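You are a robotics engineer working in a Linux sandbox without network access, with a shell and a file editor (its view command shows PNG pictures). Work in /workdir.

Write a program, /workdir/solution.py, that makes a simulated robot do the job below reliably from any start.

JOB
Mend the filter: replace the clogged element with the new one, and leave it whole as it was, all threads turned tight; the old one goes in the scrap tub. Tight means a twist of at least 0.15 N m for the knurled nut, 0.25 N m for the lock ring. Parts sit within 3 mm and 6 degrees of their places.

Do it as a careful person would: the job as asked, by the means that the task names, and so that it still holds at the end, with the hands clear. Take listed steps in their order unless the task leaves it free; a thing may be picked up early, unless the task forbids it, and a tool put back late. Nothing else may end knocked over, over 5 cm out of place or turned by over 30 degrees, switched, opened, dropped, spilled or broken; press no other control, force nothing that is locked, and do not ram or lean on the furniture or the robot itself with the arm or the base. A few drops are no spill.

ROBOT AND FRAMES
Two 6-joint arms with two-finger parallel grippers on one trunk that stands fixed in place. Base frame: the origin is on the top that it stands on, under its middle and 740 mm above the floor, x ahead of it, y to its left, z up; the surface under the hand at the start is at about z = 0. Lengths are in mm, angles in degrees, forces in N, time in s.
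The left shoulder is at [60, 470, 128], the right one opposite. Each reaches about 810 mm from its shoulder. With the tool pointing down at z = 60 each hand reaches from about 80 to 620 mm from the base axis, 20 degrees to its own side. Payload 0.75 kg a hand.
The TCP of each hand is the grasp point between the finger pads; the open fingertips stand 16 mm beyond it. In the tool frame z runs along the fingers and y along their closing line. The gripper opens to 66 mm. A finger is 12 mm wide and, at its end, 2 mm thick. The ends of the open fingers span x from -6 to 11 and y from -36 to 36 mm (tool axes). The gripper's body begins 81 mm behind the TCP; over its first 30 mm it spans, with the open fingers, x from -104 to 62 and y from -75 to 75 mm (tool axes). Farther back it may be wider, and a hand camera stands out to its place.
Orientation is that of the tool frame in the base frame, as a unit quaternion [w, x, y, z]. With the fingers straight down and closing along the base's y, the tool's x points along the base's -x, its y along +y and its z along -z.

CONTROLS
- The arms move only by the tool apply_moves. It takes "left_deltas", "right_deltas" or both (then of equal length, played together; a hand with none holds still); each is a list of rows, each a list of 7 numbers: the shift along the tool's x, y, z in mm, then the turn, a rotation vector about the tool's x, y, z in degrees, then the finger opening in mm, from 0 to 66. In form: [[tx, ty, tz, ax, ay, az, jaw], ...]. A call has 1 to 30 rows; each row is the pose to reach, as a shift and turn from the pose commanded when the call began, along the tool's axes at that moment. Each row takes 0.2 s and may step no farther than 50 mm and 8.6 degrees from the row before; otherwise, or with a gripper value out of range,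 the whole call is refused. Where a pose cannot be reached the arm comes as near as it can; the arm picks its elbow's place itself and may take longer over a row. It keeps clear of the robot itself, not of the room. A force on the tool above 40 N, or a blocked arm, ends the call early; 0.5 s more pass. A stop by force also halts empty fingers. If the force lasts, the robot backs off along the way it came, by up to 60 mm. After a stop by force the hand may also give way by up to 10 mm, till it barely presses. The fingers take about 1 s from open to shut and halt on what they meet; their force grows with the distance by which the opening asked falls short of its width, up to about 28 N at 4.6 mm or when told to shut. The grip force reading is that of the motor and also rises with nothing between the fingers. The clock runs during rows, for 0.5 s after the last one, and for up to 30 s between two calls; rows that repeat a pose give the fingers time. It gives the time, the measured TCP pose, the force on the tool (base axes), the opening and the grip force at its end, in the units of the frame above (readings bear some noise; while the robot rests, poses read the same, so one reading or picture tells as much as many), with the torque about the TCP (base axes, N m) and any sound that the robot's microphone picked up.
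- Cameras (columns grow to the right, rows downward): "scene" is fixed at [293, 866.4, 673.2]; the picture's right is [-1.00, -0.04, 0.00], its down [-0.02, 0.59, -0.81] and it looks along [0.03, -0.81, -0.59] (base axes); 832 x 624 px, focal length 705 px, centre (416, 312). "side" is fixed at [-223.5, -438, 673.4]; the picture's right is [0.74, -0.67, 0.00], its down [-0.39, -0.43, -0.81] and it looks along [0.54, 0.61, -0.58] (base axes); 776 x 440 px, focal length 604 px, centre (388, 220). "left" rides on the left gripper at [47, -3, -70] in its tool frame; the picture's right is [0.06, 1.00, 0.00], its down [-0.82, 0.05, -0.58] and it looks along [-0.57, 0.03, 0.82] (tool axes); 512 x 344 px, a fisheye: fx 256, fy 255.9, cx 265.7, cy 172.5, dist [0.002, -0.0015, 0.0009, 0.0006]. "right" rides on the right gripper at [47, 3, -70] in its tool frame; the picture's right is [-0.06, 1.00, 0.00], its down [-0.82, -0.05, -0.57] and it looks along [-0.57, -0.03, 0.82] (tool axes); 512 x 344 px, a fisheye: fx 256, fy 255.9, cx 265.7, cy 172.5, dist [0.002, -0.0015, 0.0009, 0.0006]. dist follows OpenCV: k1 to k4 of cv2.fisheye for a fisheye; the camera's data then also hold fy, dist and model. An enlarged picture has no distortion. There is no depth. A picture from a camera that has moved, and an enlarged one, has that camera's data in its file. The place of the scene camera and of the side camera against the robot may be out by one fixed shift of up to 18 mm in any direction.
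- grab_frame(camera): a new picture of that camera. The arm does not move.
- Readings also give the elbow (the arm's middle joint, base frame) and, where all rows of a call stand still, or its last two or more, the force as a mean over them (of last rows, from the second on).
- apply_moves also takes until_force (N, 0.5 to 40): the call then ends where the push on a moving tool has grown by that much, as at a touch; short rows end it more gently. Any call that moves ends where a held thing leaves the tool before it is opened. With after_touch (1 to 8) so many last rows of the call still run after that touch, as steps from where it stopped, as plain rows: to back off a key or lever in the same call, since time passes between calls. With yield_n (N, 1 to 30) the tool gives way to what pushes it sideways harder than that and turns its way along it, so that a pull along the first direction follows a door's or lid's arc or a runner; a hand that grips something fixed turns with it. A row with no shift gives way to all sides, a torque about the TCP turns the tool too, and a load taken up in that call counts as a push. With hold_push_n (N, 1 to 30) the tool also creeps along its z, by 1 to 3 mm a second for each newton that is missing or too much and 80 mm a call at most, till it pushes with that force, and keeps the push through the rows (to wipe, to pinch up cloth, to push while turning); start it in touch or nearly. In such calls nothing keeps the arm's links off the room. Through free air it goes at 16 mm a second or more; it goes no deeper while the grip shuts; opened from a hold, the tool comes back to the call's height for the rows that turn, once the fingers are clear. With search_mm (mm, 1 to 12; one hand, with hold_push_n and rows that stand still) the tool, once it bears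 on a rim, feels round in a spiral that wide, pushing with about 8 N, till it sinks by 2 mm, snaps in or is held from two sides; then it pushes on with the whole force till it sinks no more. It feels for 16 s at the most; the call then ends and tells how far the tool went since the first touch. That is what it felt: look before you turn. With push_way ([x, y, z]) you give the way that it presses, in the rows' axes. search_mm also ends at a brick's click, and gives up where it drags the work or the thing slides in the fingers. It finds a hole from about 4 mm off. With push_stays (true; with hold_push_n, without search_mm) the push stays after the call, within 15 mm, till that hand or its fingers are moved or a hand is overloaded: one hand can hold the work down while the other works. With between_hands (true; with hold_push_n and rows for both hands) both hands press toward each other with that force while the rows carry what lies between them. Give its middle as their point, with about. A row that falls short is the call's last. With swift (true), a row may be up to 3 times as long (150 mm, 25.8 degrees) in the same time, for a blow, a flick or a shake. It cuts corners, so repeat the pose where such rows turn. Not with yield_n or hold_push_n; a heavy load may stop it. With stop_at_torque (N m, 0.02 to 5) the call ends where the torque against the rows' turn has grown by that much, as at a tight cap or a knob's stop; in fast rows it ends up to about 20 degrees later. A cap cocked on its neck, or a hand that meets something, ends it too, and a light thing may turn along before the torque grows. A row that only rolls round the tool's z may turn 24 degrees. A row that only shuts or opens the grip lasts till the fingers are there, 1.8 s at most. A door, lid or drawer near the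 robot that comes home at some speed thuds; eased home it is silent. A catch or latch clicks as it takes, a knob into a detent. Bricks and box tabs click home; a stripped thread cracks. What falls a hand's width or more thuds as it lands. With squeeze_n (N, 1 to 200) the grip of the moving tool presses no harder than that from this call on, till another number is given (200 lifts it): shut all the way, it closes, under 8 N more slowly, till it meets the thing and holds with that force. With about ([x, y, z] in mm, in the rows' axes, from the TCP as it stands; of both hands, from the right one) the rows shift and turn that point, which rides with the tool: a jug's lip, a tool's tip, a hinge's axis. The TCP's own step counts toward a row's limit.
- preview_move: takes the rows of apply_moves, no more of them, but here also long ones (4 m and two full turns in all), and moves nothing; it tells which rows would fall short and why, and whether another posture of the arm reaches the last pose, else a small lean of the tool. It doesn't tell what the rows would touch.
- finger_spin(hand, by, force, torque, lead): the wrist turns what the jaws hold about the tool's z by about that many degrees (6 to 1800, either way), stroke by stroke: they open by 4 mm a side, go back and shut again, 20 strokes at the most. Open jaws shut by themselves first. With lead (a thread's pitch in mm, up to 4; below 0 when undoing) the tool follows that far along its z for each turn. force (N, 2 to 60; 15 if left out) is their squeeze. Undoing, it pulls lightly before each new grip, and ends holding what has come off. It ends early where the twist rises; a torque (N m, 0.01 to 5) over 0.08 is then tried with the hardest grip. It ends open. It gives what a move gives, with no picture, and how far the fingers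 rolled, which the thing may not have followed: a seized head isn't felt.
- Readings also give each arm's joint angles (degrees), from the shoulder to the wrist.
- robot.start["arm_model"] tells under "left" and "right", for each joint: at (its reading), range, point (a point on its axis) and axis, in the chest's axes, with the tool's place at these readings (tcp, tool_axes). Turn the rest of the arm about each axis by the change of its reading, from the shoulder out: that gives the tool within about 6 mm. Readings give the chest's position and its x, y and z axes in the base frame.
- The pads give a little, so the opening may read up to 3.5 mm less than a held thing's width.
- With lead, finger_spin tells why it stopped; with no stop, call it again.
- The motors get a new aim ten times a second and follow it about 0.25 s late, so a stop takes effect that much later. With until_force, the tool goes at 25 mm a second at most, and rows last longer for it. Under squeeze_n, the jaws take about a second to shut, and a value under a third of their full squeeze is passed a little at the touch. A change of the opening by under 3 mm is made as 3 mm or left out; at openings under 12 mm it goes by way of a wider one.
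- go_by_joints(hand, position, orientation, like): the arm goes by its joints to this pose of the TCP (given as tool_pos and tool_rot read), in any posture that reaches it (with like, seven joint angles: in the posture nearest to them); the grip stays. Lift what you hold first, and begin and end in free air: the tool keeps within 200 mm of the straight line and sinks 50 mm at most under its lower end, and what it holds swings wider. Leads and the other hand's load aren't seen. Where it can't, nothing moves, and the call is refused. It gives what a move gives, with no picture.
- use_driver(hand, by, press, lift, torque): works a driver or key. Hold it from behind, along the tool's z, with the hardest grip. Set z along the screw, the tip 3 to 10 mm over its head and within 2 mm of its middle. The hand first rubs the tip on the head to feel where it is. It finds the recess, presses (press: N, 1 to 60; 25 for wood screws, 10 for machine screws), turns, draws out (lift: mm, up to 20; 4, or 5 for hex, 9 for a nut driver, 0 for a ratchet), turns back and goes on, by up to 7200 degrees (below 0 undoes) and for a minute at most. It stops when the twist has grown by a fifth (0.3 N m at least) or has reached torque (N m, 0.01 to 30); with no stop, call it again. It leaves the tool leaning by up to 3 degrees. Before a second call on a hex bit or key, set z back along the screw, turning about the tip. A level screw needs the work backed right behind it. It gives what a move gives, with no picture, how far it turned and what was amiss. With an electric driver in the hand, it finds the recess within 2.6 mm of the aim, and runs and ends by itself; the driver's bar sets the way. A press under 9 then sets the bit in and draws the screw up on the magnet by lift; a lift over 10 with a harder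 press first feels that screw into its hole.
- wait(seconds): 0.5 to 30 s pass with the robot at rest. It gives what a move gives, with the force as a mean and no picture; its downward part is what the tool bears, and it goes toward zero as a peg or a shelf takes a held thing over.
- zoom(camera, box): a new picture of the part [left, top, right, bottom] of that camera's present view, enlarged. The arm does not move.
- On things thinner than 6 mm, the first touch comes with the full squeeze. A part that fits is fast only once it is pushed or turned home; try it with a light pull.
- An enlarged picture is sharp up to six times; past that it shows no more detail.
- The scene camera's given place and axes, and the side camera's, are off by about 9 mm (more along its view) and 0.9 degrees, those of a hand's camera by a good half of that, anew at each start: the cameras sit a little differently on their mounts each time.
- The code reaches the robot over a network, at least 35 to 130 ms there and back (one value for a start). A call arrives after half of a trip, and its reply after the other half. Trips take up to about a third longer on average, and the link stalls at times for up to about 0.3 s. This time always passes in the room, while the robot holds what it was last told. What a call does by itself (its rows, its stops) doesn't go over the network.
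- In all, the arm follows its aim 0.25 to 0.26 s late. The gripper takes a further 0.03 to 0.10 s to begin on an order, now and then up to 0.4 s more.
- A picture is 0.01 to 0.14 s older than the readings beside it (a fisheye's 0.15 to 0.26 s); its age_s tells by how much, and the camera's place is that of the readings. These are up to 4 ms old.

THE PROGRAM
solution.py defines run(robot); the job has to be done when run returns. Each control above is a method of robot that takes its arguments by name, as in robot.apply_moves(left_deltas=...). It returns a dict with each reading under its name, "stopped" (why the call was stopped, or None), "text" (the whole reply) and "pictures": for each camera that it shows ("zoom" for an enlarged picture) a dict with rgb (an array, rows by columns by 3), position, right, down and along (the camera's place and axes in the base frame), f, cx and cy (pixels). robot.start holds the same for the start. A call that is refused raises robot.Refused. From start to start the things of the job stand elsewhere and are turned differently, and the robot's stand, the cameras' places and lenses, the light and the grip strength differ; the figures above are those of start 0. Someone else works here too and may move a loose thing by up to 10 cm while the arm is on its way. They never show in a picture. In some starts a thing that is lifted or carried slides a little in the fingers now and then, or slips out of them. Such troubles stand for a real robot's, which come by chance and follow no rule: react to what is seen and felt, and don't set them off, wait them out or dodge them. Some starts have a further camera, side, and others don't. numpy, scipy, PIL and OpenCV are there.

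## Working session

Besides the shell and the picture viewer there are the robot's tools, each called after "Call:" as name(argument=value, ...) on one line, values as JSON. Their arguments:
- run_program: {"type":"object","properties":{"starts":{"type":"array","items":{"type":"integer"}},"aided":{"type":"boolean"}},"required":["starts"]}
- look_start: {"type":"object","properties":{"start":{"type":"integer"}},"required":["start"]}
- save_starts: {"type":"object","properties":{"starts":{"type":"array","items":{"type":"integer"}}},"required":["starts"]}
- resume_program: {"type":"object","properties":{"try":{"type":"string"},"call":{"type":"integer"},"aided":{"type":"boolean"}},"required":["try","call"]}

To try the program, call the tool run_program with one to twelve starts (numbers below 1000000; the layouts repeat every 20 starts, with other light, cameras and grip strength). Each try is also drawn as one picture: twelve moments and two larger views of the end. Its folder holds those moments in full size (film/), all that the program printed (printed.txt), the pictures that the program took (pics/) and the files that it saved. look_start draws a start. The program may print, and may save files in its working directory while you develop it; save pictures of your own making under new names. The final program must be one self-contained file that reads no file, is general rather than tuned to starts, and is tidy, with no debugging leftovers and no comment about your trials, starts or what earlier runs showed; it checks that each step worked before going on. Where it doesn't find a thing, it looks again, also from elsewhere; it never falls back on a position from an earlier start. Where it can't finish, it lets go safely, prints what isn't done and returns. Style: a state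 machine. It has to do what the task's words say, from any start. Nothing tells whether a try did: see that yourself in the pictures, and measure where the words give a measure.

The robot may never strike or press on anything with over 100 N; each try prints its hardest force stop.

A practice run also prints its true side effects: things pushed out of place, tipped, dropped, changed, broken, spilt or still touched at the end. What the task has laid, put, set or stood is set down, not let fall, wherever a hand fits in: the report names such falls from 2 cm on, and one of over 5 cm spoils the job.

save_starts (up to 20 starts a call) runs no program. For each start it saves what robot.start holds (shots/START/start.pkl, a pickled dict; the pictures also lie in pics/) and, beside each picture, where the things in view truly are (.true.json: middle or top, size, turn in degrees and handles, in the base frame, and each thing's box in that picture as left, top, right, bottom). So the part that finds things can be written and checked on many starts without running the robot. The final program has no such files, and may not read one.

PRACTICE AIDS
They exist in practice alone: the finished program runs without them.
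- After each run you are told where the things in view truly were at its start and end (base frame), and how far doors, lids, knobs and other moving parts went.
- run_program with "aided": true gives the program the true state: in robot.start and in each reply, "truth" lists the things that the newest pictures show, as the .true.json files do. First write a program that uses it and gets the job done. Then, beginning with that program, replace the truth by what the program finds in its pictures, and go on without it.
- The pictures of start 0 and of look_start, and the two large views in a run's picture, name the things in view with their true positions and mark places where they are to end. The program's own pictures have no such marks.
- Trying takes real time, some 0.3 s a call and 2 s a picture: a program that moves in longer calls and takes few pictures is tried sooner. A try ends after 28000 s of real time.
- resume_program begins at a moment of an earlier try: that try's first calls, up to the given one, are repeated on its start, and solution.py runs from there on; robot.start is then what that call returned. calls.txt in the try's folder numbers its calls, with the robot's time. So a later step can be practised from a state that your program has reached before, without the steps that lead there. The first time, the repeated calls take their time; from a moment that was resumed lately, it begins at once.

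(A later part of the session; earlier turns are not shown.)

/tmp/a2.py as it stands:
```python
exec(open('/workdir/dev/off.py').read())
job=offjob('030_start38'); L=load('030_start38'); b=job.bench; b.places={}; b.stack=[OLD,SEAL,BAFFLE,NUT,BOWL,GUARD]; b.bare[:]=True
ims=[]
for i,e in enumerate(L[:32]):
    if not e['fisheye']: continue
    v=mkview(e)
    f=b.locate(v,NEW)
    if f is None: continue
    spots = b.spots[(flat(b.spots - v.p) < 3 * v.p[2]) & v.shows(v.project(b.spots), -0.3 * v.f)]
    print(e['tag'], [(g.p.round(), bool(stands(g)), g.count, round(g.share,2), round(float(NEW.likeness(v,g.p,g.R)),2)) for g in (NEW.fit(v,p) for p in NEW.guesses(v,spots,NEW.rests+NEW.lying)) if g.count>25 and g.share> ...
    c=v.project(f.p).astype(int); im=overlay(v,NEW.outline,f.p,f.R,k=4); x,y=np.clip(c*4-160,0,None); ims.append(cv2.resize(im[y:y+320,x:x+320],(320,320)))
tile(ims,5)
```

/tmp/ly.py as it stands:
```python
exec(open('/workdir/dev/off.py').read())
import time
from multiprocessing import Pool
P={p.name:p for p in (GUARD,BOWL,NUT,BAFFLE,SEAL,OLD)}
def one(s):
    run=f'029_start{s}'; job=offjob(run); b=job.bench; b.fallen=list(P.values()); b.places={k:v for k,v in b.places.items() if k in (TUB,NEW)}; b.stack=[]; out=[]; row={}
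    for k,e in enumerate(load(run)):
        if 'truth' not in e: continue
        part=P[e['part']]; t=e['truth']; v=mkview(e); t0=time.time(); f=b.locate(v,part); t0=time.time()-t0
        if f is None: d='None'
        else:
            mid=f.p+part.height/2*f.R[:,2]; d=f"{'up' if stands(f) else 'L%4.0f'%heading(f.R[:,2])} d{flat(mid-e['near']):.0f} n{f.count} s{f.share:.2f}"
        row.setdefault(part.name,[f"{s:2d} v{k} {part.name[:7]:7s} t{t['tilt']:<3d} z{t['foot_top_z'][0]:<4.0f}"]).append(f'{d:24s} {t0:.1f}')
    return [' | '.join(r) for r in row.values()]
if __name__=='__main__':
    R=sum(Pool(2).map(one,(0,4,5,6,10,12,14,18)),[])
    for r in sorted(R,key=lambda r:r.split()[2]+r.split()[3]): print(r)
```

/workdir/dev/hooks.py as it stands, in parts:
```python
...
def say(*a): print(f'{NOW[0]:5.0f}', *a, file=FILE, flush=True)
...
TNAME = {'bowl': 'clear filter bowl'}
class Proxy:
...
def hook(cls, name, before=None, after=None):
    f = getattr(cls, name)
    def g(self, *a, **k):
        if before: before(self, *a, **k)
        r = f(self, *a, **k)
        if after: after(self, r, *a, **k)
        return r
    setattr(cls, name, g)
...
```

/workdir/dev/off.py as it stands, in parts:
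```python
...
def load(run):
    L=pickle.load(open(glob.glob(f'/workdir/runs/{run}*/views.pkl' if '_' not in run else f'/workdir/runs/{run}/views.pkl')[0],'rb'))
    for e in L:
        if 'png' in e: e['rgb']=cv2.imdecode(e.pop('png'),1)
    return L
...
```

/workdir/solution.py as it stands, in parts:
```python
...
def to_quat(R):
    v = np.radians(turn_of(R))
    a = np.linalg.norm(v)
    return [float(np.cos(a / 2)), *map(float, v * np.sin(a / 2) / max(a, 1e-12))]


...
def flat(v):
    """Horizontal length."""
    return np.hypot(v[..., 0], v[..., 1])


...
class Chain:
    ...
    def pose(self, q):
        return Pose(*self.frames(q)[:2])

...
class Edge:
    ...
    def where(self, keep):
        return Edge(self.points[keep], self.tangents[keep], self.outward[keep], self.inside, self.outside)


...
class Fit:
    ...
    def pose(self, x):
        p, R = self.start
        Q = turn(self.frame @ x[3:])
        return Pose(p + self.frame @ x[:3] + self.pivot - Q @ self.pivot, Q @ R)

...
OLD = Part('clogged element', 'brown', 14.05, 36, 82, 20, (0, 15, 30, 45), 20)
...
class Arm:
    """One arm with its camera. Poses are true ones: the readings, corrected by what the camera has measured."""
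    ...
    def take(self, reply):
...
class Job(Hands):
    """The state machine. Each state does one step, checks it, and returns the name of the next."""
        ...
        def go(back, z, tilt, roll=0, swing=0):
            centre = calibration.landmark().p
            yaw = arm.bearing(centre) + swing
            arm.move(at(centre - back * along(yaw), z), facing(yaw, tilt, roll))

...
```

```bash
cd /workdir && time python3 /tmp/ly.py | cut -c1-130; python3 /tmp/a2.py | sed 's/\[(.*)\] ->/->/'
```

```text
 0 v45 baffle  t0   z13   | up d4 n82 s1.00          0.3 | up d4 n46 s0.56          0.2 | None                     0.1
14 v45 baffle  t0   z0    | up d3 n77 s0.94          0.3 | up d2 n79 s0.96          0.2 | up d2 n81 s0.99          0.1
18 v43 baffle  t0   z0    | up d1 n76 s0.93          0.2 | up d1 n75 s0.91          0.2 | up d1 n81 s0.99          0.1
 4 v45 baffle  t180 z0    | up d1 n82 s1.00          0.3 | up d0 n78 s0.95          0.3 | up d0 n81 s0.99          0.1
 5 v45 baffle  t180 z0    | up d1 n82 s1.00          0.3 | up d1 n77 s0.94          0.2 | up d1 n81 s0.99          0.1
10 v43 baffle  t180 z0    | up d0 n82 s1.00          0.2 | up d1 n82 s1.00          0.1 | up d1 n82 s1.00          0.1
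 6 v45 baffle  t90  z-7   | L  14 d3 n59 s0.72       0.3 | L-165 d1 n56 s0.68       0.2 | L  16 d1 n50 s0.61       0.1
12 v45 baffle  t90  z-7   | L   9 d0 n79 s0.96       0.2 | L   9 d0 n82 s1.00       0.2 | L   9 d0 n82 s1.00       0.1
 0 v32 bowl gu t90  z-9   | L-103 d3 n116 s1.00      0.8 | L-103 d2 n114 s1.00      0.6 | L-103 d2 n114 s1.00      0.2
 4 v32 bowl gu t0   z0    | up d1 n75 s0.83          0.6 | up d1 n80 s0.89          0.5 | up d1 n64 s0.85          0.2
 5 v32 bowl gu t90  z-10  | L 155 d1 n119 s0.99      1.1 | L 155 d1 n120 s1.00      0.5 | L 155 d1 n120 s1.00      0.2
 6 v32 bowl gu t90  z-3   | L-107 d4 n120 s1.00      0.5 | L-106 d3 n120 s1.00      0.4 | L-107 d4 n120 s1.00      0.2
10 v32 bowl gu t90  z-10  | L  24 d3 n107 s0.92      0.7
12 v32 bowl gu t90  z-9   | L  34 d1 n116 s1.00      0.5 | L  34 d1 n114 s1.00      0.4 | L  34 d1 n99 s0.87       0.2
14 v32 bowl gu t0   z0    | up d6 n75 s0.83          0.5 | up d6 n81 s0.90          0.3 | up d6 n71 s0.87          0.2
18 v32 bowl gu t90  z-9   | L  29 d4 n120 s1.00      0.4 | L-150 d4 n117 s0.97      0.3 | L-150 d4 n106 s0.88      0.2
 0 v36 bowl    t0   z0    | up d5 n129 s0.81         0.2 | up d5 n148 s0.91         0.2 | None                     0.0
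 4 v36 bowl    t0   z0    | up d1 n124 s0.78         0.3 | up d0 n151 s0.92         0.2 | None                     0.0
 5 v36 bowl    t0   z0    | up d3 n101 s0.63         0.2 | up d3 n150 s0.91         0.2 | None                     0.0
12 v36 bowl    t0   z0    | up d2 n127 s0.79         0.2 | up d2 n146 s0.90         0.2 | None                     0.0
10 v34 bowl    t95  z-9   | L -40 d3 n107 s0.63      0.3 | L -40 d5 n118 s0.68      0.3 | None                     0.1
18 v36 bowl    t95  z-9   | L  90 d1 n113 s0.68      0.3 | L  90 d2 n132 s0.80      0.2 | L  90 d1 n100 s0.61      0.1
14 v36 bowl    t96  z-15  | None                     0.1 | None                     0.2 | None                     0.1
 6 v36 bowl    t97  z-15  | None                     0.3 | L 102 d3 n98 s0.59       0.2 | None                     0.1
 4 v54 clogged t0   z0    | up d1 n106 s1.00         1.0 | up d1 n104 s0.98         0.7 | up d1 n106 s1.00         0.2
 5 v54 clogged t0   z4    | None                     0.8 | None                     0.6 | None                     0.1
10 v52 clogged t0   z0    | up d1 n106 s1.00         0.8 | up d1 n106 s1.00         0.5 | up d1 n106 s1.00         0.1
18 v52 clogged t0   z10   | None                     0.9 | None                     0.5 | None                     0.1
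 0 v54 clogged t59  z-5   | None                     1.1 | None                     0.7 | None                     0.1
 6 v54 clogged t90  z-5   | L 173 d3 n104 s0.98      1.2 | L 173 d2 n105 s0.99      0.5 | L  -7 d2 n103 s0.97      0.1
12 v54 clogged t90  z-5   | L  53 d0 n96 s0.92       1.0 | L  53 d1 n101 s0.99      0.6 | L  53 d1 n102 s1.00      0.1
14 v54 clogged t90  z5    | None                     0.8 | None                     0.6 | None                     0.1
 0 v50 end sea t90  z-5   | L  -9 d1 n80 s1.00       0.4 | L  -9 d1 n80 s1.00       0.3 | L -10 d1 n80 s1.00       0.1
 4 v50 end sea t0   z10   | None                     0.4 | None                     0.3 | None                     0.1
 5 v50 end sea t0   z0    | up d2 n78 s0.97          0.4 | up d1 n80 s1.00          0.3 | up d1 n80 s1.00          0.1
 6 v50 end sea t90  z-5   | L   1 d1 n80 s1.00       0.4 | L   1 d0 n80 s1.00       0.3 | L  -1 d0 n80 s1.00       0.1
10 v48 end sea t0   z0    | up d1 n80 s1.00          0.3 | up d1 n80 s1.00          0.2 | up d1 n80 s1.00          0.1
12 v50 end sea t0   z0    | up d1 n80 s1.00          0.3 | up d1 n80 s1.00          0.2 | up d1 n80 s1.00          0.1
14 v50 end sea t154 z0    | None                     0.2 | None                     0.3 | None                     0.1
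18 v48 end sea t90  z-5   | L  14 d2 n80 s1.00       0.3 | L  15 d2 n68 s0.85       0.2 | L  15 d2 n52 s0.65       0.1
 0 v40 knurled t0   z0    | up d0 n67 s0.80          0.3 | up d0 n72 s0.86          0.2 | up d1 n83 s0.99          0.1
 6 v40 knurled t0   z0    | up d2 n64 s0.76          0.3 | up d1 n72 s0.86          0.2 | up d1 n80 s0.95          0.1
10 v38 knurled t0   z145  | None                     0.2 | None                     0.2 | None                     0.1
14 v40 knurled t0   z0    | up d5 n75 s0.89          0.2 | up d4 n73 s0.87          0.2 | up d4 n78 s0.93          0.1
18 v40 knurled t0   z0    | up d3 n65 s0.77          0.2
 4 v40 knurled t180 z0    | up d1 n79 s0.94          0.3 | up d1 n72 s0.86          0.2 | up d0 n81 s0.96          0.1
 5 v40 knurled t90  z-5   | L 113 d3 n82 s0.98       0.3 | L 114 d2 n82 s0.98       0.2 | L 114 d2 n84 s1.00       0.1
12 v40 knurled t90  z-5   | L  39 d1 n84 s1.00       0.3 | L  38 d1 n81 s0.96       0.2 | L  36 d1 n84 s1.00       0.1
0 12s glance -> [149.16  72.37  -0.05] True
4 32s glance -> [127.16  48.22   0.05] True
10 62s glance -> [125.65  45.86  -0.14] True
11 69s glance -> [126.42  45.01  -0.21] True
15 94s glance -> [123.49  47.36  -0.12] True
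17 113s glance -> [156.66  19.19  -0.23] True
18 120s glance -> [156.35  21.19  -0.14] True
19 124s glance -> [159.    -1.    -0.24] True
20 131s glance -> [155.66  -1.78  -0.27] True
24 166s glance -> [132.11  56.86   0.01] True
26 173s glance -> [132.31  54.29   0.1 ] True
28 177s glance -> [130.08  48.17   0.07] True
real	0m23.160s
user	0m41.946s
sys	0m1.883s
```

```bash
cd /workdir && for s in 30 40; do grep -B6 -A42 "NOTE.*held thing" runs/030_start$s/log.txt | grep -v "^  File\|^    [~^a-z]\|^ [a-z].*truth\|^$" | cut -c1-200; echo; done; grep -l "held thing" runs/*/log.txt
```

```text
 1239   gripped      p=[345.63 449.4   90.46] dp=[ 0.59 -0.26 -0.35] dR=[-0.3  -0.1   0.25] q6=-2.0 F=[-1.2 -0.8 -0.6] M=[ 0.04 -0.06  0.02] gap=42.9 foot=[344.18 449.7    1.68]
 1241     carry [344.18 449.7   26.68] miss [ 1.71 -0.27  0.22] F [ 1.8 -0.1  0.2]
 1242   grip bowl v79 [20.26  0.19 86.87] tilt 12.0 gap 42.9 foot [345.76 448.96  26.5 ] [truth [350.0, 449.0] z25.0 yaw -41.0 tilt 0 age 0]
 1243 CHECKPOINT put_on call 767 ['knurled nut']
 1243     bowl guard [331.02 600.45] scrap tub [ 350.85 -176.77]
 1243 STATE put_on
 1246    NOTE 768 stopped in row 8 (left hand): the held thing left the tool; the commanded pose is now the measured one
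 1246 Traceback (most recent call last):
                ~^^^^^
<run_path>.Setback: stopped in row 8 (left hand): the held thing left the tool; the commanded pose is now the measured one
 1246   left         p=[340.35 340.68 207.72] dp=[0. 0. 0.] dR=[0. 0. 0.] q6=-8.5 F=[ 0.4  0.3 -0.1] M=[-0.02  0.02  0.  ] gap=0.0 foot=[338.71 341.32 118.54]
 1247   right        p=[ 291.21 -408.02  311.14] dp=[-0.71 -0.24  1.14] dR=[-0.01 -0.2   0.19] q6=0.7 F=[-0.1  0.6 -1.1] M=[ 0.04  0.1  -0.01] gap=65.9 
 1248 swirl vane[truth [320.0, 150.0] z70.0 yaw -90.0 tilt 0 age 0]
 1248 STATE recover
 1256 CHECKPOINT put_aside call 780 ['knurled nut']
 1256     bowl guard [331.02 600.45] scrap tub [ 350.85 -176.77]
 1256 STATE put_aside
 1258 CHECKPOINT retrieve call 781 ['knurled nut']
 1258     bowl guard [331.02 600.45] scrap tub [ 350.85 -176.77]
 1258 STATE retrieve
 1258   SEEK bowl
 1261   locate bowl v82 p=[340.23 392.22   0.46] n=118 share=0.72 miss=0.52 x=[ 2.23  4.22  0.46 -0.    0.    0.  ] [truth [346.0, 395.0] z0.0 yaw -51.0 tilt 0 age 0]
 1265   locate bowl v83 p=[341.85 393.4    0.33] n=115 share=0.72 miss=0.39 x=[ 1.86  1.4   0.33 -0.    0.    0.  ] [truth [346.0, 395.0] z0.0 yaw -51.0 tilt 0 age 0]

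 1043   gripped      p=[119.54 195.05  20.27] dp=[0.13 0.64 0.43] dR=[ 0.2  -0.19 -0.54] q6=-1.4 F=[-0.2  2.2  0.1] M=[-0.05  0.01 -0.1 ] gap=24.0 foot=[119.3  194.9    1.34]
 1045     carry [119.3  194.9   26.34] miss [ 1.06 -0.02 -0.37] F [ 1.3 -1.3 -0.6]
 1046   grip knurled nut v75 [-0.33  0.28 19.58] tilt 0.0 gap 24.0 foot [121.01 194.83  25.32] [truth [126.0, 197.0] z25.0 yaw -42.0 tilt 0 age 0]
 1047 CHECKPOINT put_on call 574 ['baffle disc']
 1047     bowl guard [331.08 600.87] bowl [343.95 449.28] scrap tub [ 352.21 -180.95]
 1047 STATE put_on
 1050    NOTE 575 stopped in row 5 (left hand): the held thing left the tool; the commanded pose is now the measured one
 1050 Traceback (most recent call last):
                ~^^^^^
<run_path>.Setback: stopped in row 5 (left hand): the held thing left the tool; the commanded pose is now the measured one
 1050   left         p=[133.78 196.12  58.21] dp=[0. 0. 0.] dR=[0. 0. 0.] q6=10.9 F=[ 0.8 -0.4 -0.2] M=[ 0.04  0.06 -0.04] gap=0.0 foot=[134.28 196.06  38.63]
 1051   right        p=[ 291.7  -408.27  310.86] dp=[-0.12 -0.39  0.86] dR=[ 0.02 -0.21  0.11] q6=-0.2 F=[ 0.6  0.  -0.4] M=[-0.05  0.04 -0.05] gap=66.0 
 1052 swirl vane[truth [320.0, 150.0] z70.0 yaw -90.0 tilt 0 age 0]
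 1052 STATE recover
 1061 CHECKPOINT put_aside call 587 ['baffle disc']
 1061     bowl guard [331.08 600.87] bowl [343.95 449.28] scrap tub [ 352.21 -180.95]
 1061 STATE put_aside
 1062 CHECKPOINT retrieve call 588 ['baffle disc']
 1062     bowl guard [331.08 600.87] bowl [343.95 449.28] scrap tub [ 352.21 -180.95]
 1062 STATE retrieve
 1062   SEEK knurled nut
 1074   locate knurled nut v79 p=[130.73 190.3   12.12] n=83 share=0.99 miss=0.81 x=[-1.22  0.5  -0.08 -0.   -0.    2.4 ] [truth [133.0, 198.0] z0.0 yaw -51.0 tilt 0 age 0]
 1082   locate knurled nut v80 p=[128.29 195.29  -0.33] n=65 share=0.77 miss=0.31 x=[-0.38  0.62 -0.33 -0.   -0.    0.  ] [truth [133.0, 198.0] z0.0 yaw -51.0 tilt 0 age 0]

runs/013_start4/log.txt
runs/022_start5/log.txt
runs/026_start3/log.txt
runs/026_start9/log.txt
runs/027_start9/log.txt
runs/028_start25/log.txt
runs/028_start9/log.txt
runs/030_start30/log.txt
runs/030_start40/log.txt
```

```bash
cd /workdir && cat > dev/s10.py <<'EOF'
import random
INJ = dict(left=3, budget=None, part=None, job=None)
def on_grip(job, r, arm, part, *a):
    if INJ['part'] is not part or INJ['budget'] is None:
        INJ['budget'] = random.uniform(30, 420) if INJ['left'] and random.random() < RATE and not job.astray else 1e9
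    INJ.update(part=part, job=job)
hook(Hands, 'grip', after=on_grip)
def on_release(job, r, arm): INJ['budget'] = None
hook(Hands, 'release', after=on_release)
_apply = Arm.apply
def apply(arm, rows, **o):
    job = INJ['job']
    if arm.load and INJ['budget'] is not None:
        part = arm.load.part; path = np.cumsum(np.linalg.norm(np.diff(np.vstack([[0, 0, 0], np.array(rows)[:, :3]]), axis=0), axis=1))
        if path[-1] > INJ['budget']:
            k = int(np.argmax(path > INJ['budget'])); INJ['budget'] = None; INJ['left'] -= 1
            rows = [list(r) for r in rows[:k + 2]] ; rows = (rows + [rows[-1]] * 2)[:30]
            for r in rows[k:]: r[6] = min(66., part.width + 12)
            _apply(arm, rows, **o); where = arm.foot - job.centre
            _apply(arm, [[0., 0, 0, 0, 0, 0, min(66., part.width + 12)]] * 3)
            if where[2] > part.seat + part.height + 5 or flat(where) > 30 and where[2] > part.height + 5: _apply(arm, [[0., 0, 0, 0, 0, 0, 0.]] * 6)
            else:
                _apply(arm, [[0., 0, -10, 0, 0, 0, min(66., part.width + 12)], [0., 0, -25, 0, 0, 0, min(66., part.width + 12)], [0., 0, -45, 0, 0, 0, min(66., part.width + 12)]]); _apply(arm, [[0., 0, 0, 0, 0, 0, 0.]] * 6)
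            p, R = arm.chain.pose(arm.q); like = np.zeros(7); like[arm.chain.live] = arm.q
            arm.take(arm.robot.go_by_joints(hand=arm.side, position=p.tolist(), orientation=to_quat(R), like=like.tolist()))
            for cam in job.robot.start['pictures']: job.robot.grab_frame(camera=cam)
            t = TRUTH.get(TNAME.get(part.name, part.name))
            text = f"DROP {part.name} {'off' if OLD in job.bench.stack else 'on'} from {where.round()} -> {(np.array(t['centre'][:2]) - TRUTH['swirl vane']['centre'][:2]).round()} z{t['foot_top_z'][0]} tilt {t['tilt']} age {round(NOW[0] - t['time'])}"
            print(text); say(text)
            return 'dropped'
        INJ['budget'] -= path[-1]
    return _apply(arm, rows, **o)
Arm.apply = apply
RATE = 0.3
def run(robot):
    random.seed(int(robot.start['left_tool_pos'][0] * 100 + robot.start['right_tool_pos'][1] * 10))
    go(Job(Proxy(robot)))
EOF
cat > dev/mk.sh <<'EOF'
#!/bin/bash
cd /workdir; cat src/*.py dev/hooks.py $(for n in "$@"; do echo dev/$n.py; done) > solution.py; python3 -m py_compile solution.py
EOF
dev/mk.sh s8 s10
```

```text
(no output)
```

Call:
run_program(starts=[9,29,38,39,42,44,45,46,47,48,53,55], aided=true)

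```text
start 9: the program ran to its end; ended at 1794 s after 1097 calls; force stops 0; side effects: none; picture: runs/032_start9/film.png
truly, at the start (base frame, mm): swirl vane middle [270.0, 150.0, 76.0], turned -90.0 degrees; new element middle [263.0, 0.0, 18.0], turned 100.0 degrees; end seal middle [270.0, 150.0, 122.0], turned -90.0 degrees; baffle disc middle [270.0, 150.0, 133.0], turned -90.0 degrees; clear filter bowl middle [270.0, 150.0, 120.0], turned -90.0 degrees; knurled nut middle [270.0, 150.0, 145.0], turned -90.0 degrees; lock ring middle [270.0, 150.0, 64.0], turned -90.0 degrees; bowl guard middle [270.0, 150.0, 121.0], turned -90.0 degrees; clogged element middle [270.0, 150.0, 100.0], turned -90.0 degrees; scrap tub top [300.0, -180.0, 4.0], turned -90.0 degrees; scrap tub middle [300.0, -180.0, 23.0], turned -90.0 degrees; leaflet middle [574.0, 88.0, 133.0], turned -80.0 degrees
truly, at the end (base frame, mm): swirl vane middle [270.0, 150.0, 76.0], turned -90.0 degrees; new element middle [270.0, 149.0, 100.0], turned 108.0 degrees; end seal middle [270.0, 150.0, 122.0], turned -85.0 degrees; baffle disc middle [269.0, 150.0, 133.0], turned -104.0 degrees; clear filter bowl middle [270.0, 150.0, 120.0], turned -46.0 degrees; knurled nut middle [270.0, 150.0, 145.0], turned 146.0 degrees; lock ring middle [270.0, 150.0, 64.0], turned -43.0 degrees; bowl guard middle [270.0, 150.0, 121.0], turned -93.0 degrees; clogged element middle [300.0, -180.0, 22.0], turned 161.0 degrees; scrap tub top [300.0, -180.0, 4.0], turned -90.0 degrees; scrap tub middle [300.0, -180.0, 23.0], turned -90.0 degrees; air hose parcel middle [620.0, -380.0, 45.0], turned -85.0 degrees
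DROP bowl guard off from [ 45. 240. 138.] -> [ 37. 189.] z0.0 tilt 0 age 0
[250 s] Setback in put_aside: dropped
DROP knurled nut off from [-133.   41.   87.] -> [-117.   22.] z0.0 tilt 0 age 0
[683 s] Setback in put_aside: dropped
DROP baffle disc off from [-138.   43.   93.] -> [-88.  40.] z0.0 tilt 0 age 0
[806 s] Setback in put_aside: dropped
[1746 s] Setback in push_guard: the guard does not snap on
The filter is mended.

start 29: the program ran to its end; ended at 1774 s after 1086 calls; force stops 0; side effects: filter clogged was dropped, not set down; picture: runs/032_start29/film.png
truly, at the start (base frame, mm): swirl vane middle [270.0, 150.0, 76.0], turned -90.0 degrees; new element middle [263.0, 0.0, 18.0], turned 100.0 degrees; end seal middle [270.0, 150.0, 122.0], turned -90.0 degrees; baffle disc middle [270.0, 150.0, 133.0], turned -90.0 degrees; clear filter bowl middle [270.0, 150.0, 120.0], turned -90.0 degrees; knurled nut middle [270.0, 150.0, 145.0], turned -90.0 degrees; lock ring middle [270.0, 150.0, 64.0], turned -90.0 degrees; bowl guard middle [270.0, 150.0, 121.0], turned -90.0 degrees; clogged element middle [270.0, 150.0, 100.0], turned -90.0 degrees; scrap tub top [300.0, -180.0, 4.0], turned -90.0 degrees; scrap tub middle [300.0, -180.0, 23.0], turned -90.0 degrees; leaflet middle [574.0, 88.0, 133.0], turned -80.0 degrees
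truly, at the end (base frame, mm): swirl vane middle [270.0, 150.0, 76.0], turned -90.0 degrees; new element middle [270.0, 149.0, 100.0], turned 107.0 degrees; end seal middle [270.0, 150.0, 122.0], turned -81.0 degrees; baffle disc middle [270.0, 149.0, 133.0], turned -89.0 degrees; clear filter bowl middle [270.0, 149.0, 120.0], turned -67.0 degrees; knurled nut middle [270.0, 150.0, 145.0], turned 12.0 degrees; lock ring middle [270.0, 150.0, 64.0], turned -77.0 degrees; bowl guard middle [270.0, 150.0, 121.0], turned -89.0 degrees; clogged element middle [298.0, -180.0, 22.0], turned 168.0 degrees; scrap tub top [300.0, -180.0, 4.0], turned -90.0 degrees; scrap tub middle [300.0, -180.0, 23.0], turned -90.0 degrees; air hose parcel middle [620.0, -380.0, 45.0], turned -85.0 degrees
DROP knurled nut off from [ -0.   1. 168.] -> [0. 0.] z145.0 tilt 0 age 0
[674 s] Setback in undo_nut: dropped
[722 s] Setback in undo_nut: stopped in row 6 (left hand): the held thing left the tool; the commanded pose is now the measured one
DROP clogged element on from [ -15. -247.  121.] -> [ -43. -234.] z0.0 tilt 0 age 0
[976 s] Setback in scrap: dropped
DROP clogged element on from [  47. -313.   64.] -> [  28. -330.] z4.0 tilt 0 age 0
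[1038 s] Setback in scrap: dropped
The filter is mended.

start 38: the program ran to its end; ended at 1662 s after 1037 calls; force stops 0; side effects: none; picture: runs/032_start38/film.png
truly, at the start (base frame, mm): swirl vane middle [270.0, 100.0, 76.0], turned -90.0 degrees; new element middle [130.0, 49.0, 18.0], turned -108.0 degrees; end seal middle [270.0, 100.0, 122.0], turned -90.0 degrees; baffle disc middle [270.0, 100.0, 133.0], turned -90.0 degrees; clear filter bowl middle [270.0, 100.0, 120.0], turned -90.0 degrees; knurled nut middle [270.0, 100.0, 145.0], turned -90.0 degrees; lock ring middle [270.0, 100.0, 64.0], turned -90.0 degrees; bowl guard middle [270.0, 100.0, 121.0], turned -90.0 degrees; clogged element middle [270.0, 100.0, 100.0], turned -90.0 degrees; scrap tub top [317.0, -119.0, 4.0], turned 74.0 degrees; scrap tub middle [317.0, -119.0, 23.0], turned 74.0 degrees; leaflet middle [613.0, 43.0, 133.0], turned -86.0 degrees
truly, at the end (base frame, mm): swirl vane middle [270.0, 100.0, 76.0], turned -90.0 degrees; new element middle [270.0, 100.0, 100.0], turned -82.0 degrees; end seal middle [270.0, 100.0, 122.0], turned -77.0 degrees; baffle disc middle [270.0, 100.0, 133.0], turned -87.0 degrees; clear filter bowl middle [270.0, 100.0, 120.0], turned -92.0 degrees; knurled nut middle [270.0, 100.0, 145.0], turned 100.0 degrees; lock ring middle [270.0, 100.0, 64.0], turned -21.0 degrees; bowl guard middle [270.0, 100.0, 121.0], turned -97.0 degrees; clogged element middle [317.0, -118.0, 22.0], turned -171.0 degrees; scrap tub top [317.0, -119.0, 4.0], turned 74.0 degrees; scrap tub middle [317.0, -119.0, 23.0], turned 74.0 degrees; air hose parcel middle [620.0, -430.0, 45.0], turned -85.0 degrees
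DROP bowl guard off from [ 46. 240. 144.] -> [ 42. 191.] z0.0 tilt 0 age 0
[233 s] Setback in put_aside: dropped
DROP new element on from [-52.  27. 170.] -> [-76.  57.] z-5.0 tilt 90 age 0
[895 s] Setback in put_on: dropped
DROP end seal on from [  1.   0. 156.] -> [0. 0.] z118.0 tilt 0 age 0
[1064 s] Setback in put_on: dropped
The filter is mended.

start 39: the program ran to its end; ended at 717 s after 411 calls; force stops 0; side effects: none; picture: runs/032_start39/film.png
truly, at the start (base frame, mm): swirl vane middle [320.0, 50.0, 76.0], turned -90.0 degrees; new element middle [424.0, -18.0, 18.0], turned -178.0 degrees; clear filter bowl middle [320.0, 50.0, 120.0], turned -90.0 degrees; knurled nut middle [320.0, 50.0, 145.0], turned -90.0 degrees; lock ring middle [320.0, 50.0, 64.0], turned -90.0 degrees; bowl guard middle [320.0, 50.0, 121.0], turned -90.0 degrees; clogged element middle [320.0, 50.0, 100.0], turned -90.0 degrees; scrap tub top [216.0, -83.0, 4.0], turned -179.0 degrees; scrap tub middle [216.0, -83.0, 23.0], turned -179.0 degrees; leaflet middle [624.0, 33.0, 133.0], turned -98.0 degrees
truly, at the end (base frame, mm): swirl vane middle [320.0, 50.0, 76.0], turned -90.0 degrees; new element middle [424.0, -18.0, 18.0], turned -178.0 degrees; end seal middle [320.0, 50.0, 122.0], turned -90.0 degrees; baffle disc middle [320.0, 50.0, 133.0], turned -90.0 degrees; clear filter bowl middle [266.0, 206.0, 27.0], turned -38.0 degrees; knurled nut middle [320.0, 50.0, 145.0], turned -90.0 degrees; lock ring middle [281.0, 220.0, 29.0], turned 126.0 degrees; bowl guard middle [328.0, 597.0, 46.0], turned -8.0 degrees; clogged element middle [320.0, 50.0, 100.0], turned -90.0 degrees; scrap tub top [216.0, -83.0, 4.0], turned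 -179.0 degrees; scrap tub middle [216.0, -83.0, 23.0], turned -179.0 degrees
DROP bowl off from [  6.  42. 184.] -> [-54. 156.] z-6.0 tilt 87 age 0
[530 s] Setback in put_aside: dropped
[647 s] Setback in retrieve: no hand has room to grip the bowl
[660 s] Setback in retrieve: no hand has room to grip the bowl
[673 s] Setback in retrieve: no hand has room to grip the bowl
[685 s] Setback in retrieve: no hand has room to grip the bowl
[698 s] Setback in retrieve: no hand has room to grip the bowl
Not done: the clogged element into the scrap tub, the new element on, the bowl on, the bowl guard on, the lock ring tight, the guard snapped home

start 42: the program ran to its end; ended at 1737 s after 1085 calls; force stops 0; side effects: none; picture: runs/032_start42/film.png
truly, at the start (base frame, mm): swirl vane middle [320.0, 50.0, 76.0], turned -90.0 degrees; new element middle [342.0, -95.0, 18.0], turned -78.0 degrees; end seal middle [320.0, 50.0, 122.0], turned -90.0 degrees; baffle disc middle [320.0, 50.0, 133.0], turned -90.0 degrees; clear filter bowl middle [320.0, 50.0, 120.0], turned -90.0 degrees; knurled nut middle [320.0, 50.0, 145.0], turned -90.0 degrees; lock ring middle [320.0, 50.0, 64.0], turned -90.0 degrees; bowl guard middle [320.0, 50.0, 121.0], turned -90.0 degrees; clogged element middle [320.0, 50.0, 100.0], turned -90.0 degrees; scrap tub top [212.0, -105.0, 4.0], turned 136.0 degrees; scrap tub middle [212.0, -105.0, 23.0], turned 136.0 degrees; leaflet middle [534.0, -73.0, 133.0], turned -91.0 degrees
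truly, at the end (base frame, mm): swirl vane middle [321.0, 50.0, 76.0], turned -90.0 degrees; new element middle [320.0, 49.0, 100.0], turned 18.0 degrees; end seal middle [320.0, 50.0, 122.0], turned -114.0 degrees; baffle disc middle [320.0, 49.0, 133.0], turned -83.0 degrees; clear filter bowl middle [320.0, 50.0, 120.0], turned -86.0 degrees; knurled nut middle [320.0, 50.0, 145.0], turned 128.0 degrees; lock ring middle [320.0, 50.0, 64.0], turned -35.0 degrees; bowl guard middle [320.0, 50.0, 121.0], turned -90.0 degrees; clogged element middle [213.0, -107.0, 22.0], turned -76.0 degrees; scrap tub top [212.0, -105.0, 4.0], turned 136.0 degrees; scrap tub middle [212.0, -105.0, 23.0], turned 136.0 degrees
DROP bowl off from [  6. 261.  90.] -> [ 14. 190.] z0.0 tilt 0 age 0
[525 s] Setback in put_aside: dropped
DROP baffle disc off from [-138.   39.   48.] -> [-101.   42.] z0.0 tilt 0 age 0
[747 s] Setback in put_aside: dropped
DROP end seal off from [-219.   84.   53.] -> [-168.   76.] z0.0 tilt 0 age 0
[857 s] Setback in put_aside: dropped
The filter is mended.

start 44: the program ran to its end; ended at 1706 s after 1050 calls; force stops 0; side effects: none; picture: runs/032_start44/film.png
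truly, at the start (base frame, mm): swirl vane middle [320.0, 50.0, 76.0], turned -90.0 degrees; new element middle [292.0, -149.0, 18.0], turned -142.0 degrees; end seal middle [320.0, 50.0, 122.0], turned -90.0 degrees; baffle disc middle [320.0, 50.0, 133.0], turned -90.0 degrees; clear filter bowl middle [320.0, 50.0, 120.0], turned -90.0 degrees; knurled nut middle [320.0, 50.0, 145.0], turned -90.0 degrees; lock ring middle [320.0, 50.0, 64.0], turned -90.0 degrees; bowl guard middle [320.0, 50.0, 121.0], turned -90.0 degrees; clogged element middle [320.0, 50.0, 100.0], turned -90.0 degrees; scrap tub top [350.0, -280.0, 4.0], turned -90.0 degrees; scrap tub middle [350.0, -280.0, 23.0], turned -90.0 degrees
truly, at the end (base frame, mm): swirl vane middle [321.0, 50.0, 76.0], turned -90.0 degrees; new element middle [320.0, 50.0, 100.0], turned -107.0 degrees; end seal middle [320.0, 50.0, 122.0], turned -84.0 degrees; baffle disc middle [320.0, 49.0, 133.0], turned -77.0 degrees; clear filter bowl middle [320.0, 50.0, 120.0], turned -90.0 degrees; knurled nut middle [320.0, 50.0, 145.0], turned 145.0 degrees; lock ring middle [320.0, 50.0, 64.0], turned -13.0 degrees; bowl guard middle [320.0, 50.0, 121.0], turned -90.0 degrees; clogged element middle [352.0, -278.0, 22.0], turned -141.0 degrees; scrap tub top [350.0, -280.0, 4.0], turned -90.0 degrees; scrap tub middle [350.0, -280.0, 23.0], turned -90.0 degrees
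DROP bowl off from [ 25. 253.  86.] -> [ 26. 191.] z0.0 tilt 0 age 0
[505 s] Setback in put_aside: dropped
DROP end seal off from [-154.   40.   -1.] -> [-155.   39.] z0.0 tilt 0 age 0
[750 s] Setback in put_aside: dropped
DROP clogged element on from [-136.  -54.   28.] -> [-131.  -48.] z0.0 tilt 0 age 0
[838 s] Setback in scrap: dropped
The filter is mended.

start 45: the program ran to its end; ended at 1627 s after 975 calls; force stops 0; side effects: none; picture: runs/032_start45/film.png
truly, at the start (base frame, mm): swirl vane middle [270.0, 150.0, 76.0], turned -90.0 degrees; new element middle [329.0, -39.0, 18.0], turned -111.0 degrees; baffle disc middle [270.0, 150.0, 133.0], turned -90.0 degrees; clear filter bowl middle [270.0, 150.0, 120.0], turned -90.0 degrees; knurled nut middle [270.0, 150.0, 145.0], turned -90.0 degrees; lock ring middle [270.0, 150.0, 64.0], turned -90.0 degrees; bowl guard middle [270.0, 150.0, 121.0], turned -90.0 degrees; clogged element middle [270.0, 150.0, 100.0], turned -90.0 degrees; scrap tub top [214.0, -9.0, 4.0], turned -86.0 degrees; leaflet middle [549.0, 222.0, 133.0], turned -107.0 degrees; air hose parcel middle [620.0, -380.0, 45.0], turned -85.0 degrees
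truly, at the end (base frame, mm): swirl vane middle [270.0, 150.0, 76.0], turned -90.0 degrees; new element middle [270.0, 149.0, 100.0], turned 176.0 degrees; end seal middle [269.0, 150.0, 122.0], turned -76.0 degrees; baffle disc middle [270.0, 149.0, 133.0], turned -78.0 degrees; clear filter bowl middle [270.0, 149.0, 120.0], turned -90.0 degrees; knurled nut middle [270.0, 150.0, 145.0], turned 95.0 degrees; lock ring middle [270.0, 150.0, 64.0], turned -17.0 degrees; bowl guard middle [270.0, 150.0, 121.0], turned -89.0 degrees; clogged element middle [213.0, -10.0, 22.0], turned -89.0 degrees; scrap tub top [214.0, -9.0, 4.0], turned -85.0 degrees; leaflet middle [549.0, 222.0, 133.0], turned -107.0 degrees; air hose parcel middle [620.0, -380.0, 45.0], turned -85.0 degrees
DROP new element on from [  12. -102.  151.] -> [  32. -133.] z0.0 tilt 0 age 0
[799 s] Setback in put_on: dropped
DROP knurled nut on from [-157.   48.   69.] -> [-158.   50.] z0.0 tilt 0 age 0
[1019 s] Setback in put_on: dropped
The filter is mended.

start 46: the program ran to its end; ended at 1066 s after 639 calls; force stops 0; side effects: filter clogged was dropped, not set down; picture: runs/032_start46/film.png
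truly, at the start (base frame, mm): swirl vane middle [320.0, 150.0, 76.0], turned -90.0 degrees; new element middle [247.0, -110.0, 18.0], turned 129.0 degrees; end seal middle [320.0, 150.0, 122.0], turned -90.0 degrees; baffle disc middle [320.0, 150.0, 133.0], turned -90.0 degrees; clear filter bowl middle [320.0, 150.0, 120.0], turned -90.0 degrees; knurled nut middle [320.0, 150.0, 145.0], turned -90.0 degrees; lock ring middle [320.0, 150.0, 64.0], turned -90.0 degrees; bowl guard middle [320.0, 150.0, 121.0], turned -90.0 degrees; clogged element middle [320.0, 150.0, 100.0], turned -90.0 degrees; scrap tub top [350.0, -180.0, 4.0], turned -90.0 degrees; scrap tub middle [350.0, -180.0, 23.0], turned -90.0 degrees; leaflet middle [585.0, 54.0, 133.0], turned -79.0 degrees
truly, at the end (base frame, mm): swirl vane middle [320.0, 150.0, 76.0], turned -90.0 degrees; new element middle [247.0, -110.0, 18.0], turned 129.0 degrees; end seal middle [62.0, 152.0, 5.0], turned -128.0 degrees; baffle disc middle [122.0, 196.0, 6.0], turned -116.0 degrees; clear filter bowl middle [366.0, 448.0, 56.0], turned -37.0 degrees; knurled nut middle [274.0, 391.0, 7.0], turned 68.0 degrees; lock ring middle [365.0, 448.0, 10.0], turned 52.0 degrees; bowl guard middle [336.0, 595.0, 46.0], turned -25.0 degrees; clogged element middle [299.0, -22.0, 13.0], turned -31.0 degrees; scrap tub top [350.0, -180.0, 4.0], turned -90.0 degrees; scrap tub middle [350.0, -180.0, 23.0], turned -90.0 degrees
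[243 s] Setback in put_aside: stopped in row 26 (left hand): the held thing left the tool; the commanded pose is now the measured one
DROP knurled nut off from [-74.  39. 143.] -> [-46. 241.] z0.0 tilt 180 age 0
[760 s] Setback in put_aside: dropped
DROP clogged element on from [-39. -44. 172.] -> [ -21. -172.] z-5.0 tilt 90 age 0
[935 s] Setback in scrap: dropped
[987 s] Setback in retrieve: no hand has room to grip the clogged element
[1002 s] Setback in retrieve: no hand has room to grip the clogged element
[1016 s] Setback in retrieve: no hand has room to grip the clogged element
[1032 s] Setback in retrieve: no hand has room to grip the clogged element
[1047 s] Setback in retrieve: no hand has room to grip the clogged element
Not done: the clogged element into the scrap tub, the new element on, the end seal on, the baffle disc on, the knurled nut on, the bowl on, the bowl guard on, the knurled nut tight, the lock ring tight, the guard snapped home

start 47: the program ran to its end; ended at 1735 s after 1093 calls; force stops 0; side effects: none; picture: runs/032_start47/film.png
truly, at the start (base frame, mm): swirl vane middle [270.0, 150.0, 76.0], turned -90.0 degrees; new element middle [136.0, 17.0, 18.0], turned 59.0 degrees; clear filter bowl middle [270.0, 150.0, 120.0], turned -90.0 degrees; knurled nut middle [270.0, 150.0, 145.0], turned -90.0 degrees; lock ring middle [270.0, 150.0, 64.0], turned -90.0 degrees; bowl guard middle [270.0, 150.0, 121.0], turned -90.0 degrees; clogged element middle [270.0, 150.0, 100.0], turned -90.0 degrees; scrap tub top [352.0, 4.0, 4.0], turned -166.0 degrees; scrap tub middle [352.0, 4.0, 23.0], turned -166.0 degrees; leaflet middle [615.0, 255.0, 133.0], turned -81.0 degrees; air hose parcel middle [620.0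, -380.0, 45.0], turned -85.0 degrees
truly, at the end (base frame, mm): swirl vane middle [270.0, 150.0, 76.0], turned -90.0 degrees; new element middle [270.0, 149.0, 100.0], turned 75.0 degrees; end seal middle [270.0, 149.0, 122.0], turned -89.0 degrees; baffle disc middle [270.0, 149.0, 133.0], turned -90.0 degrees; clear filter bowl middle [270.0, 150.0, 120.0], turned -90.0 degrees; knurled nut middle [270.0, 150.0, 145.0], turned -140.0 degrees; lock ring middle [270.0, 150.0, 64.0], turned -13.0 degrees; bowl guard middle [270.0, 150.0, 121.0], turned -89.0 degrees; clogged element middle [352.0, 2.0, 22.0], turned -90.0 degrees; scrap tub top [352.0, 4.0, 4.0], turned -166.0 degrees; air hose parcel middle [620.0, -380.0, 45.0], turned -85.0 degrees; leaflet middle [615.0, 255.0, 133.0], turned -81.0 degrees
DROP knurled nut off from [-161.   46.   23.] -> [-146.   45.] z0.0 tilt 0 age 0
[660 s] Setback in put_aside: dropped
DROP new element on from [ -0.   0. 155.] -> [0. 0.] z82.0 tilt 0 age 0
[890 s] Setback in put_on: dropped
[1010 s] Setback in put_on: stopped in row 7 (left hand): the held thing left the tool; the commanded pose is now the measured one
DROP knurled nut on from [-69.  42. 149.] -> [-73.  43.] z0.0 tilt 0 age 0
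[1107 s] Setback in put_on: dropped
The filter is mended.

start 48: the program ran to its end; ended at 724 s after 405 calls; force stops 0; side effects: none; picture: runs/032_start48/film.png
truly, at the start (base frame, mm): swirl vane middle [320.0, 50.0, 76.0], turned -90.0 degrees; new element middle [267.0, -33.0, 18.0], turned 105.0 degrees; clear filter bowl middle [320.0, 50.0, 120.0], turned -90.0 degrees; lock ring middle [320.0, 50.0, 64.0], turned -90.0 degrees; bowl guard middle [320.0, 50.0, 121.0], turned -90.0 degrees; clogged element middle [320.0, 50.0, 100.0], turned -90.0 degrees; scrap tub top [388.0, -167.0, 4.0], turned -151.0 degrees; scrap tub middle [388.0, -167.0, 23.0], turned -151.0 degrees; leaflet middle [634.0, 45.0, 133.0], turned -94.0 degrees
truly, at the end (base frame, mm): swirl vane middle [320.0, 50.0, 76.0], turned -90.0 degrees; new element middle [267.0, -33.0, 18.0], turned 105.0 degrees; end seal middle [320.0, 50.0, 122.0], turned -90.0 degrees; baffle disc middle [320.0, 50.0, 133.0], turned -90.0 degrees; clear filter bowl middle [504.0, 152.0, 25.0], turned 17.0 degrees; knurled nut middle [320.0, 50.0, 145.0], turned -90.0 degrees; lock ring middle [494.0, 206.0, 30.0], turned 8.0 degrees; bowl guard middle [344.0, 606.0, 46.0], turned -5.0 degrees; clogged element middle [320.0, 50.0, 100.0], turned -90.0 degrees; scrap tub top [388.0, -167.0, 4.0], turned -151.0 degrees; scrap tub middle [388.0, -167.0, 23.0], turned -151.0 degrees
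DROP bowl off from [ 19. 203. 113.] -> [184. 102.] z-14.0 tilt 94 age 0
[562 s] Setback in put_aside: dropped
[635 s] Setback in retrieve: no hand has room to grip the bowl
[656 s] Setback in retrieve: no hand has room to grip the bowl
[678 s] Setback in retrieve: no hand has room to grip the bowl
[691 s] Setback in retrieve: no hand has room to grip the bowl
[705 s] Setback in retrieve: no hand has room to grip the bowl
Not done: the clogged element into the scrap tub, the new element on, the bowl on, the bowl guard on, the lock ring tight, the guard snapped home

start 53: the program ran to its end; ended at 1395 s after 827 calls; force stops 0; side effects: none; picture: runs/032_start53/film.png
truly, at the start (base frame, mm): swirl vane middle [270.0, 150.0, 76.0], turned -90.0 degrees; new element middle [135.0, 49.0, 18.0], turned 116.0 degrees; clear filter bowl middle [270.0, 150.0, 120.0], turned -90.0 degrees; knurled nut middle [270.0, 150.0, 145.0], turned -90.0 degrees; lock ring middle [270.0, 150.0, 64.0], turned -90.0 degrees; bowl guard middle [270.0, 150.0, 121.0], turned -90.0 degrees; clogged element middle [270.0, 150.0, 100.0], turned -90.0 degrees; scrap tub top [300.0, -180.0, 4.0], turned -90.0 degrees; scrap tub middle [300.0, -180.0, 23.0], turned -90.0 degrees; leaflet middle [550.0, 267.0, 133.0], turned -88.0 degrees
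truly, at the end (base frame, mm): swirl vane middle [270.0, 150.0, 76.0], turned -89.0 degrees; new element middle [270.0, 150.0, 100.0], turned -112.0 degrees; end seal middle [270.0, 150.0, 123.0], turned -87.0 degrees; baffle disc middle [138.0, 174.0, 13.0], turned -104.0 degrees; clear filter bowl middle [478.0, 589.0, 56.0], turned -18.0 degrees; knurled nut middle [120.0, 194.0, 7.0], turned -10.0 degrees; lock ring middle [478.0, 590.0, 10.0], turned 59.0 degrees; bowl guard middle [329.0, 603.0, 46.0], turned -7.0 degrees; clogged element middle [299.0, -179.0, 22.0], turned -126.0 degrees; scrap tub top [300.0, -180.0, 4.0], turned -90.0 degrees; leaflet middle [550.0, 267.0, 133.0], turned -88.0 degrees; scrap tub middle [300.0, -180.0, 23.0], turned -90.0 degrees; air hose parcel middle [620.0, -380.0, 45.0], turned -85.0 degrees
DROP knurled nut off from [-139.   46.   39.] -> [-114.   44.] z0.0 tilt 0 age 0
[646 s] Setback in put_aside: dropped
DROP new element on from [-70. -25. 158.] -> [-89. -45.] z0.0 tilt 0 age 0
[926 s] Setback in put_on: dropped
DROP baffle disc on from [-89.  39. 133.] -> [-132.   24.] z-3.0 tilt 27 age 0
[1096 s] Setback in put_on: dropped
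Not done: the baffle disc on, the knurled nut on, the bowl on, the bowl guard on, the knurled nut tight, the lock ring tight, the guard snapped home

start 55: the program ran to its end; ended at 1690 s after 1018 calls; force stops 0; side effects: none; picture: runs/032_start55/film.png
truly, at the start (base frame, mm): swirl vane middle [320.0, 150.0, 76.0], turned -90.0 degrees; new element middle [486.0, 180.0, 18.0], turned -153.0 degrees; end seal middle [320.0, 150.0, 122.0], turned -90.0 degrees; baffle disc middle [320.0, 150.0, 133.0], turned -90.0 degrees; clear filter bowl middle [320.0, 150.0, 120.0], turned -90.0 degrees; knurled nut middle [320.0, 150.0, 145.0], turned -90.0 degrees; lock ring middle [320.0, 150.0, 64.0], turned -90.0 degrees; bowl guard middle [320.0, 150.0, 121.0], turned -90.0 degrees; clogged element middle [320.0, 150.0, 100.0], turned -90.0 degrees; scrap tub top [350.0, -180.0, 4.0], turned -90.0 degrees; scrap tub middle [350.0, -180.0, 23.0], turned -90.0 degrees; leaflet middle [625.0, 76.0, 133.0], turned -91.0 degrees
truly, at the end (base frame, mm): swirl vane middle [320.0, 150.0, 76.0], turned -90.0 degrees; new element middle [320.0, 149.0, 100.0], turned 175.0 degrees; end seal middle [320.0, 150.0, 122.0], turned 34.0 degrees; baffle disc middle [320.0, 149.0, 133.0], turned -74.0 degrees; clear filter bowl middle [320.0, 150.0, 120.0], turned -90.0 degrees; knurled nut middle [320.0, 150.0, 145.0], turned 100.0 degrees; lock ring middle [320.0, 150.0, 64.0], turned -23.0 degrees; bowl guard middle [320.0, 150.0, 121.0], turned -88.0 degrees; clogged element middle [351.0, -177.0, 22.0], turned -138.0 degrees; scrap tub top [350.0, -180.0, 4.0], turned -90.0 degrees; scrap tub middle [350.0, -180.0, 23.0], turned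 -90.0 degrees
DROP end seal off from [-65.  22. 134.] -> [-82.  27.] z0.0 tilt 0 age 0
[755 s] Setback in put_aside: dropped
DROP clogged element off from [  0.   0. 167.] -> [0. 0.] z82.0 tilt 0 age 0
[858 s] Setback in take_off: dropped
The filter is mended.
```

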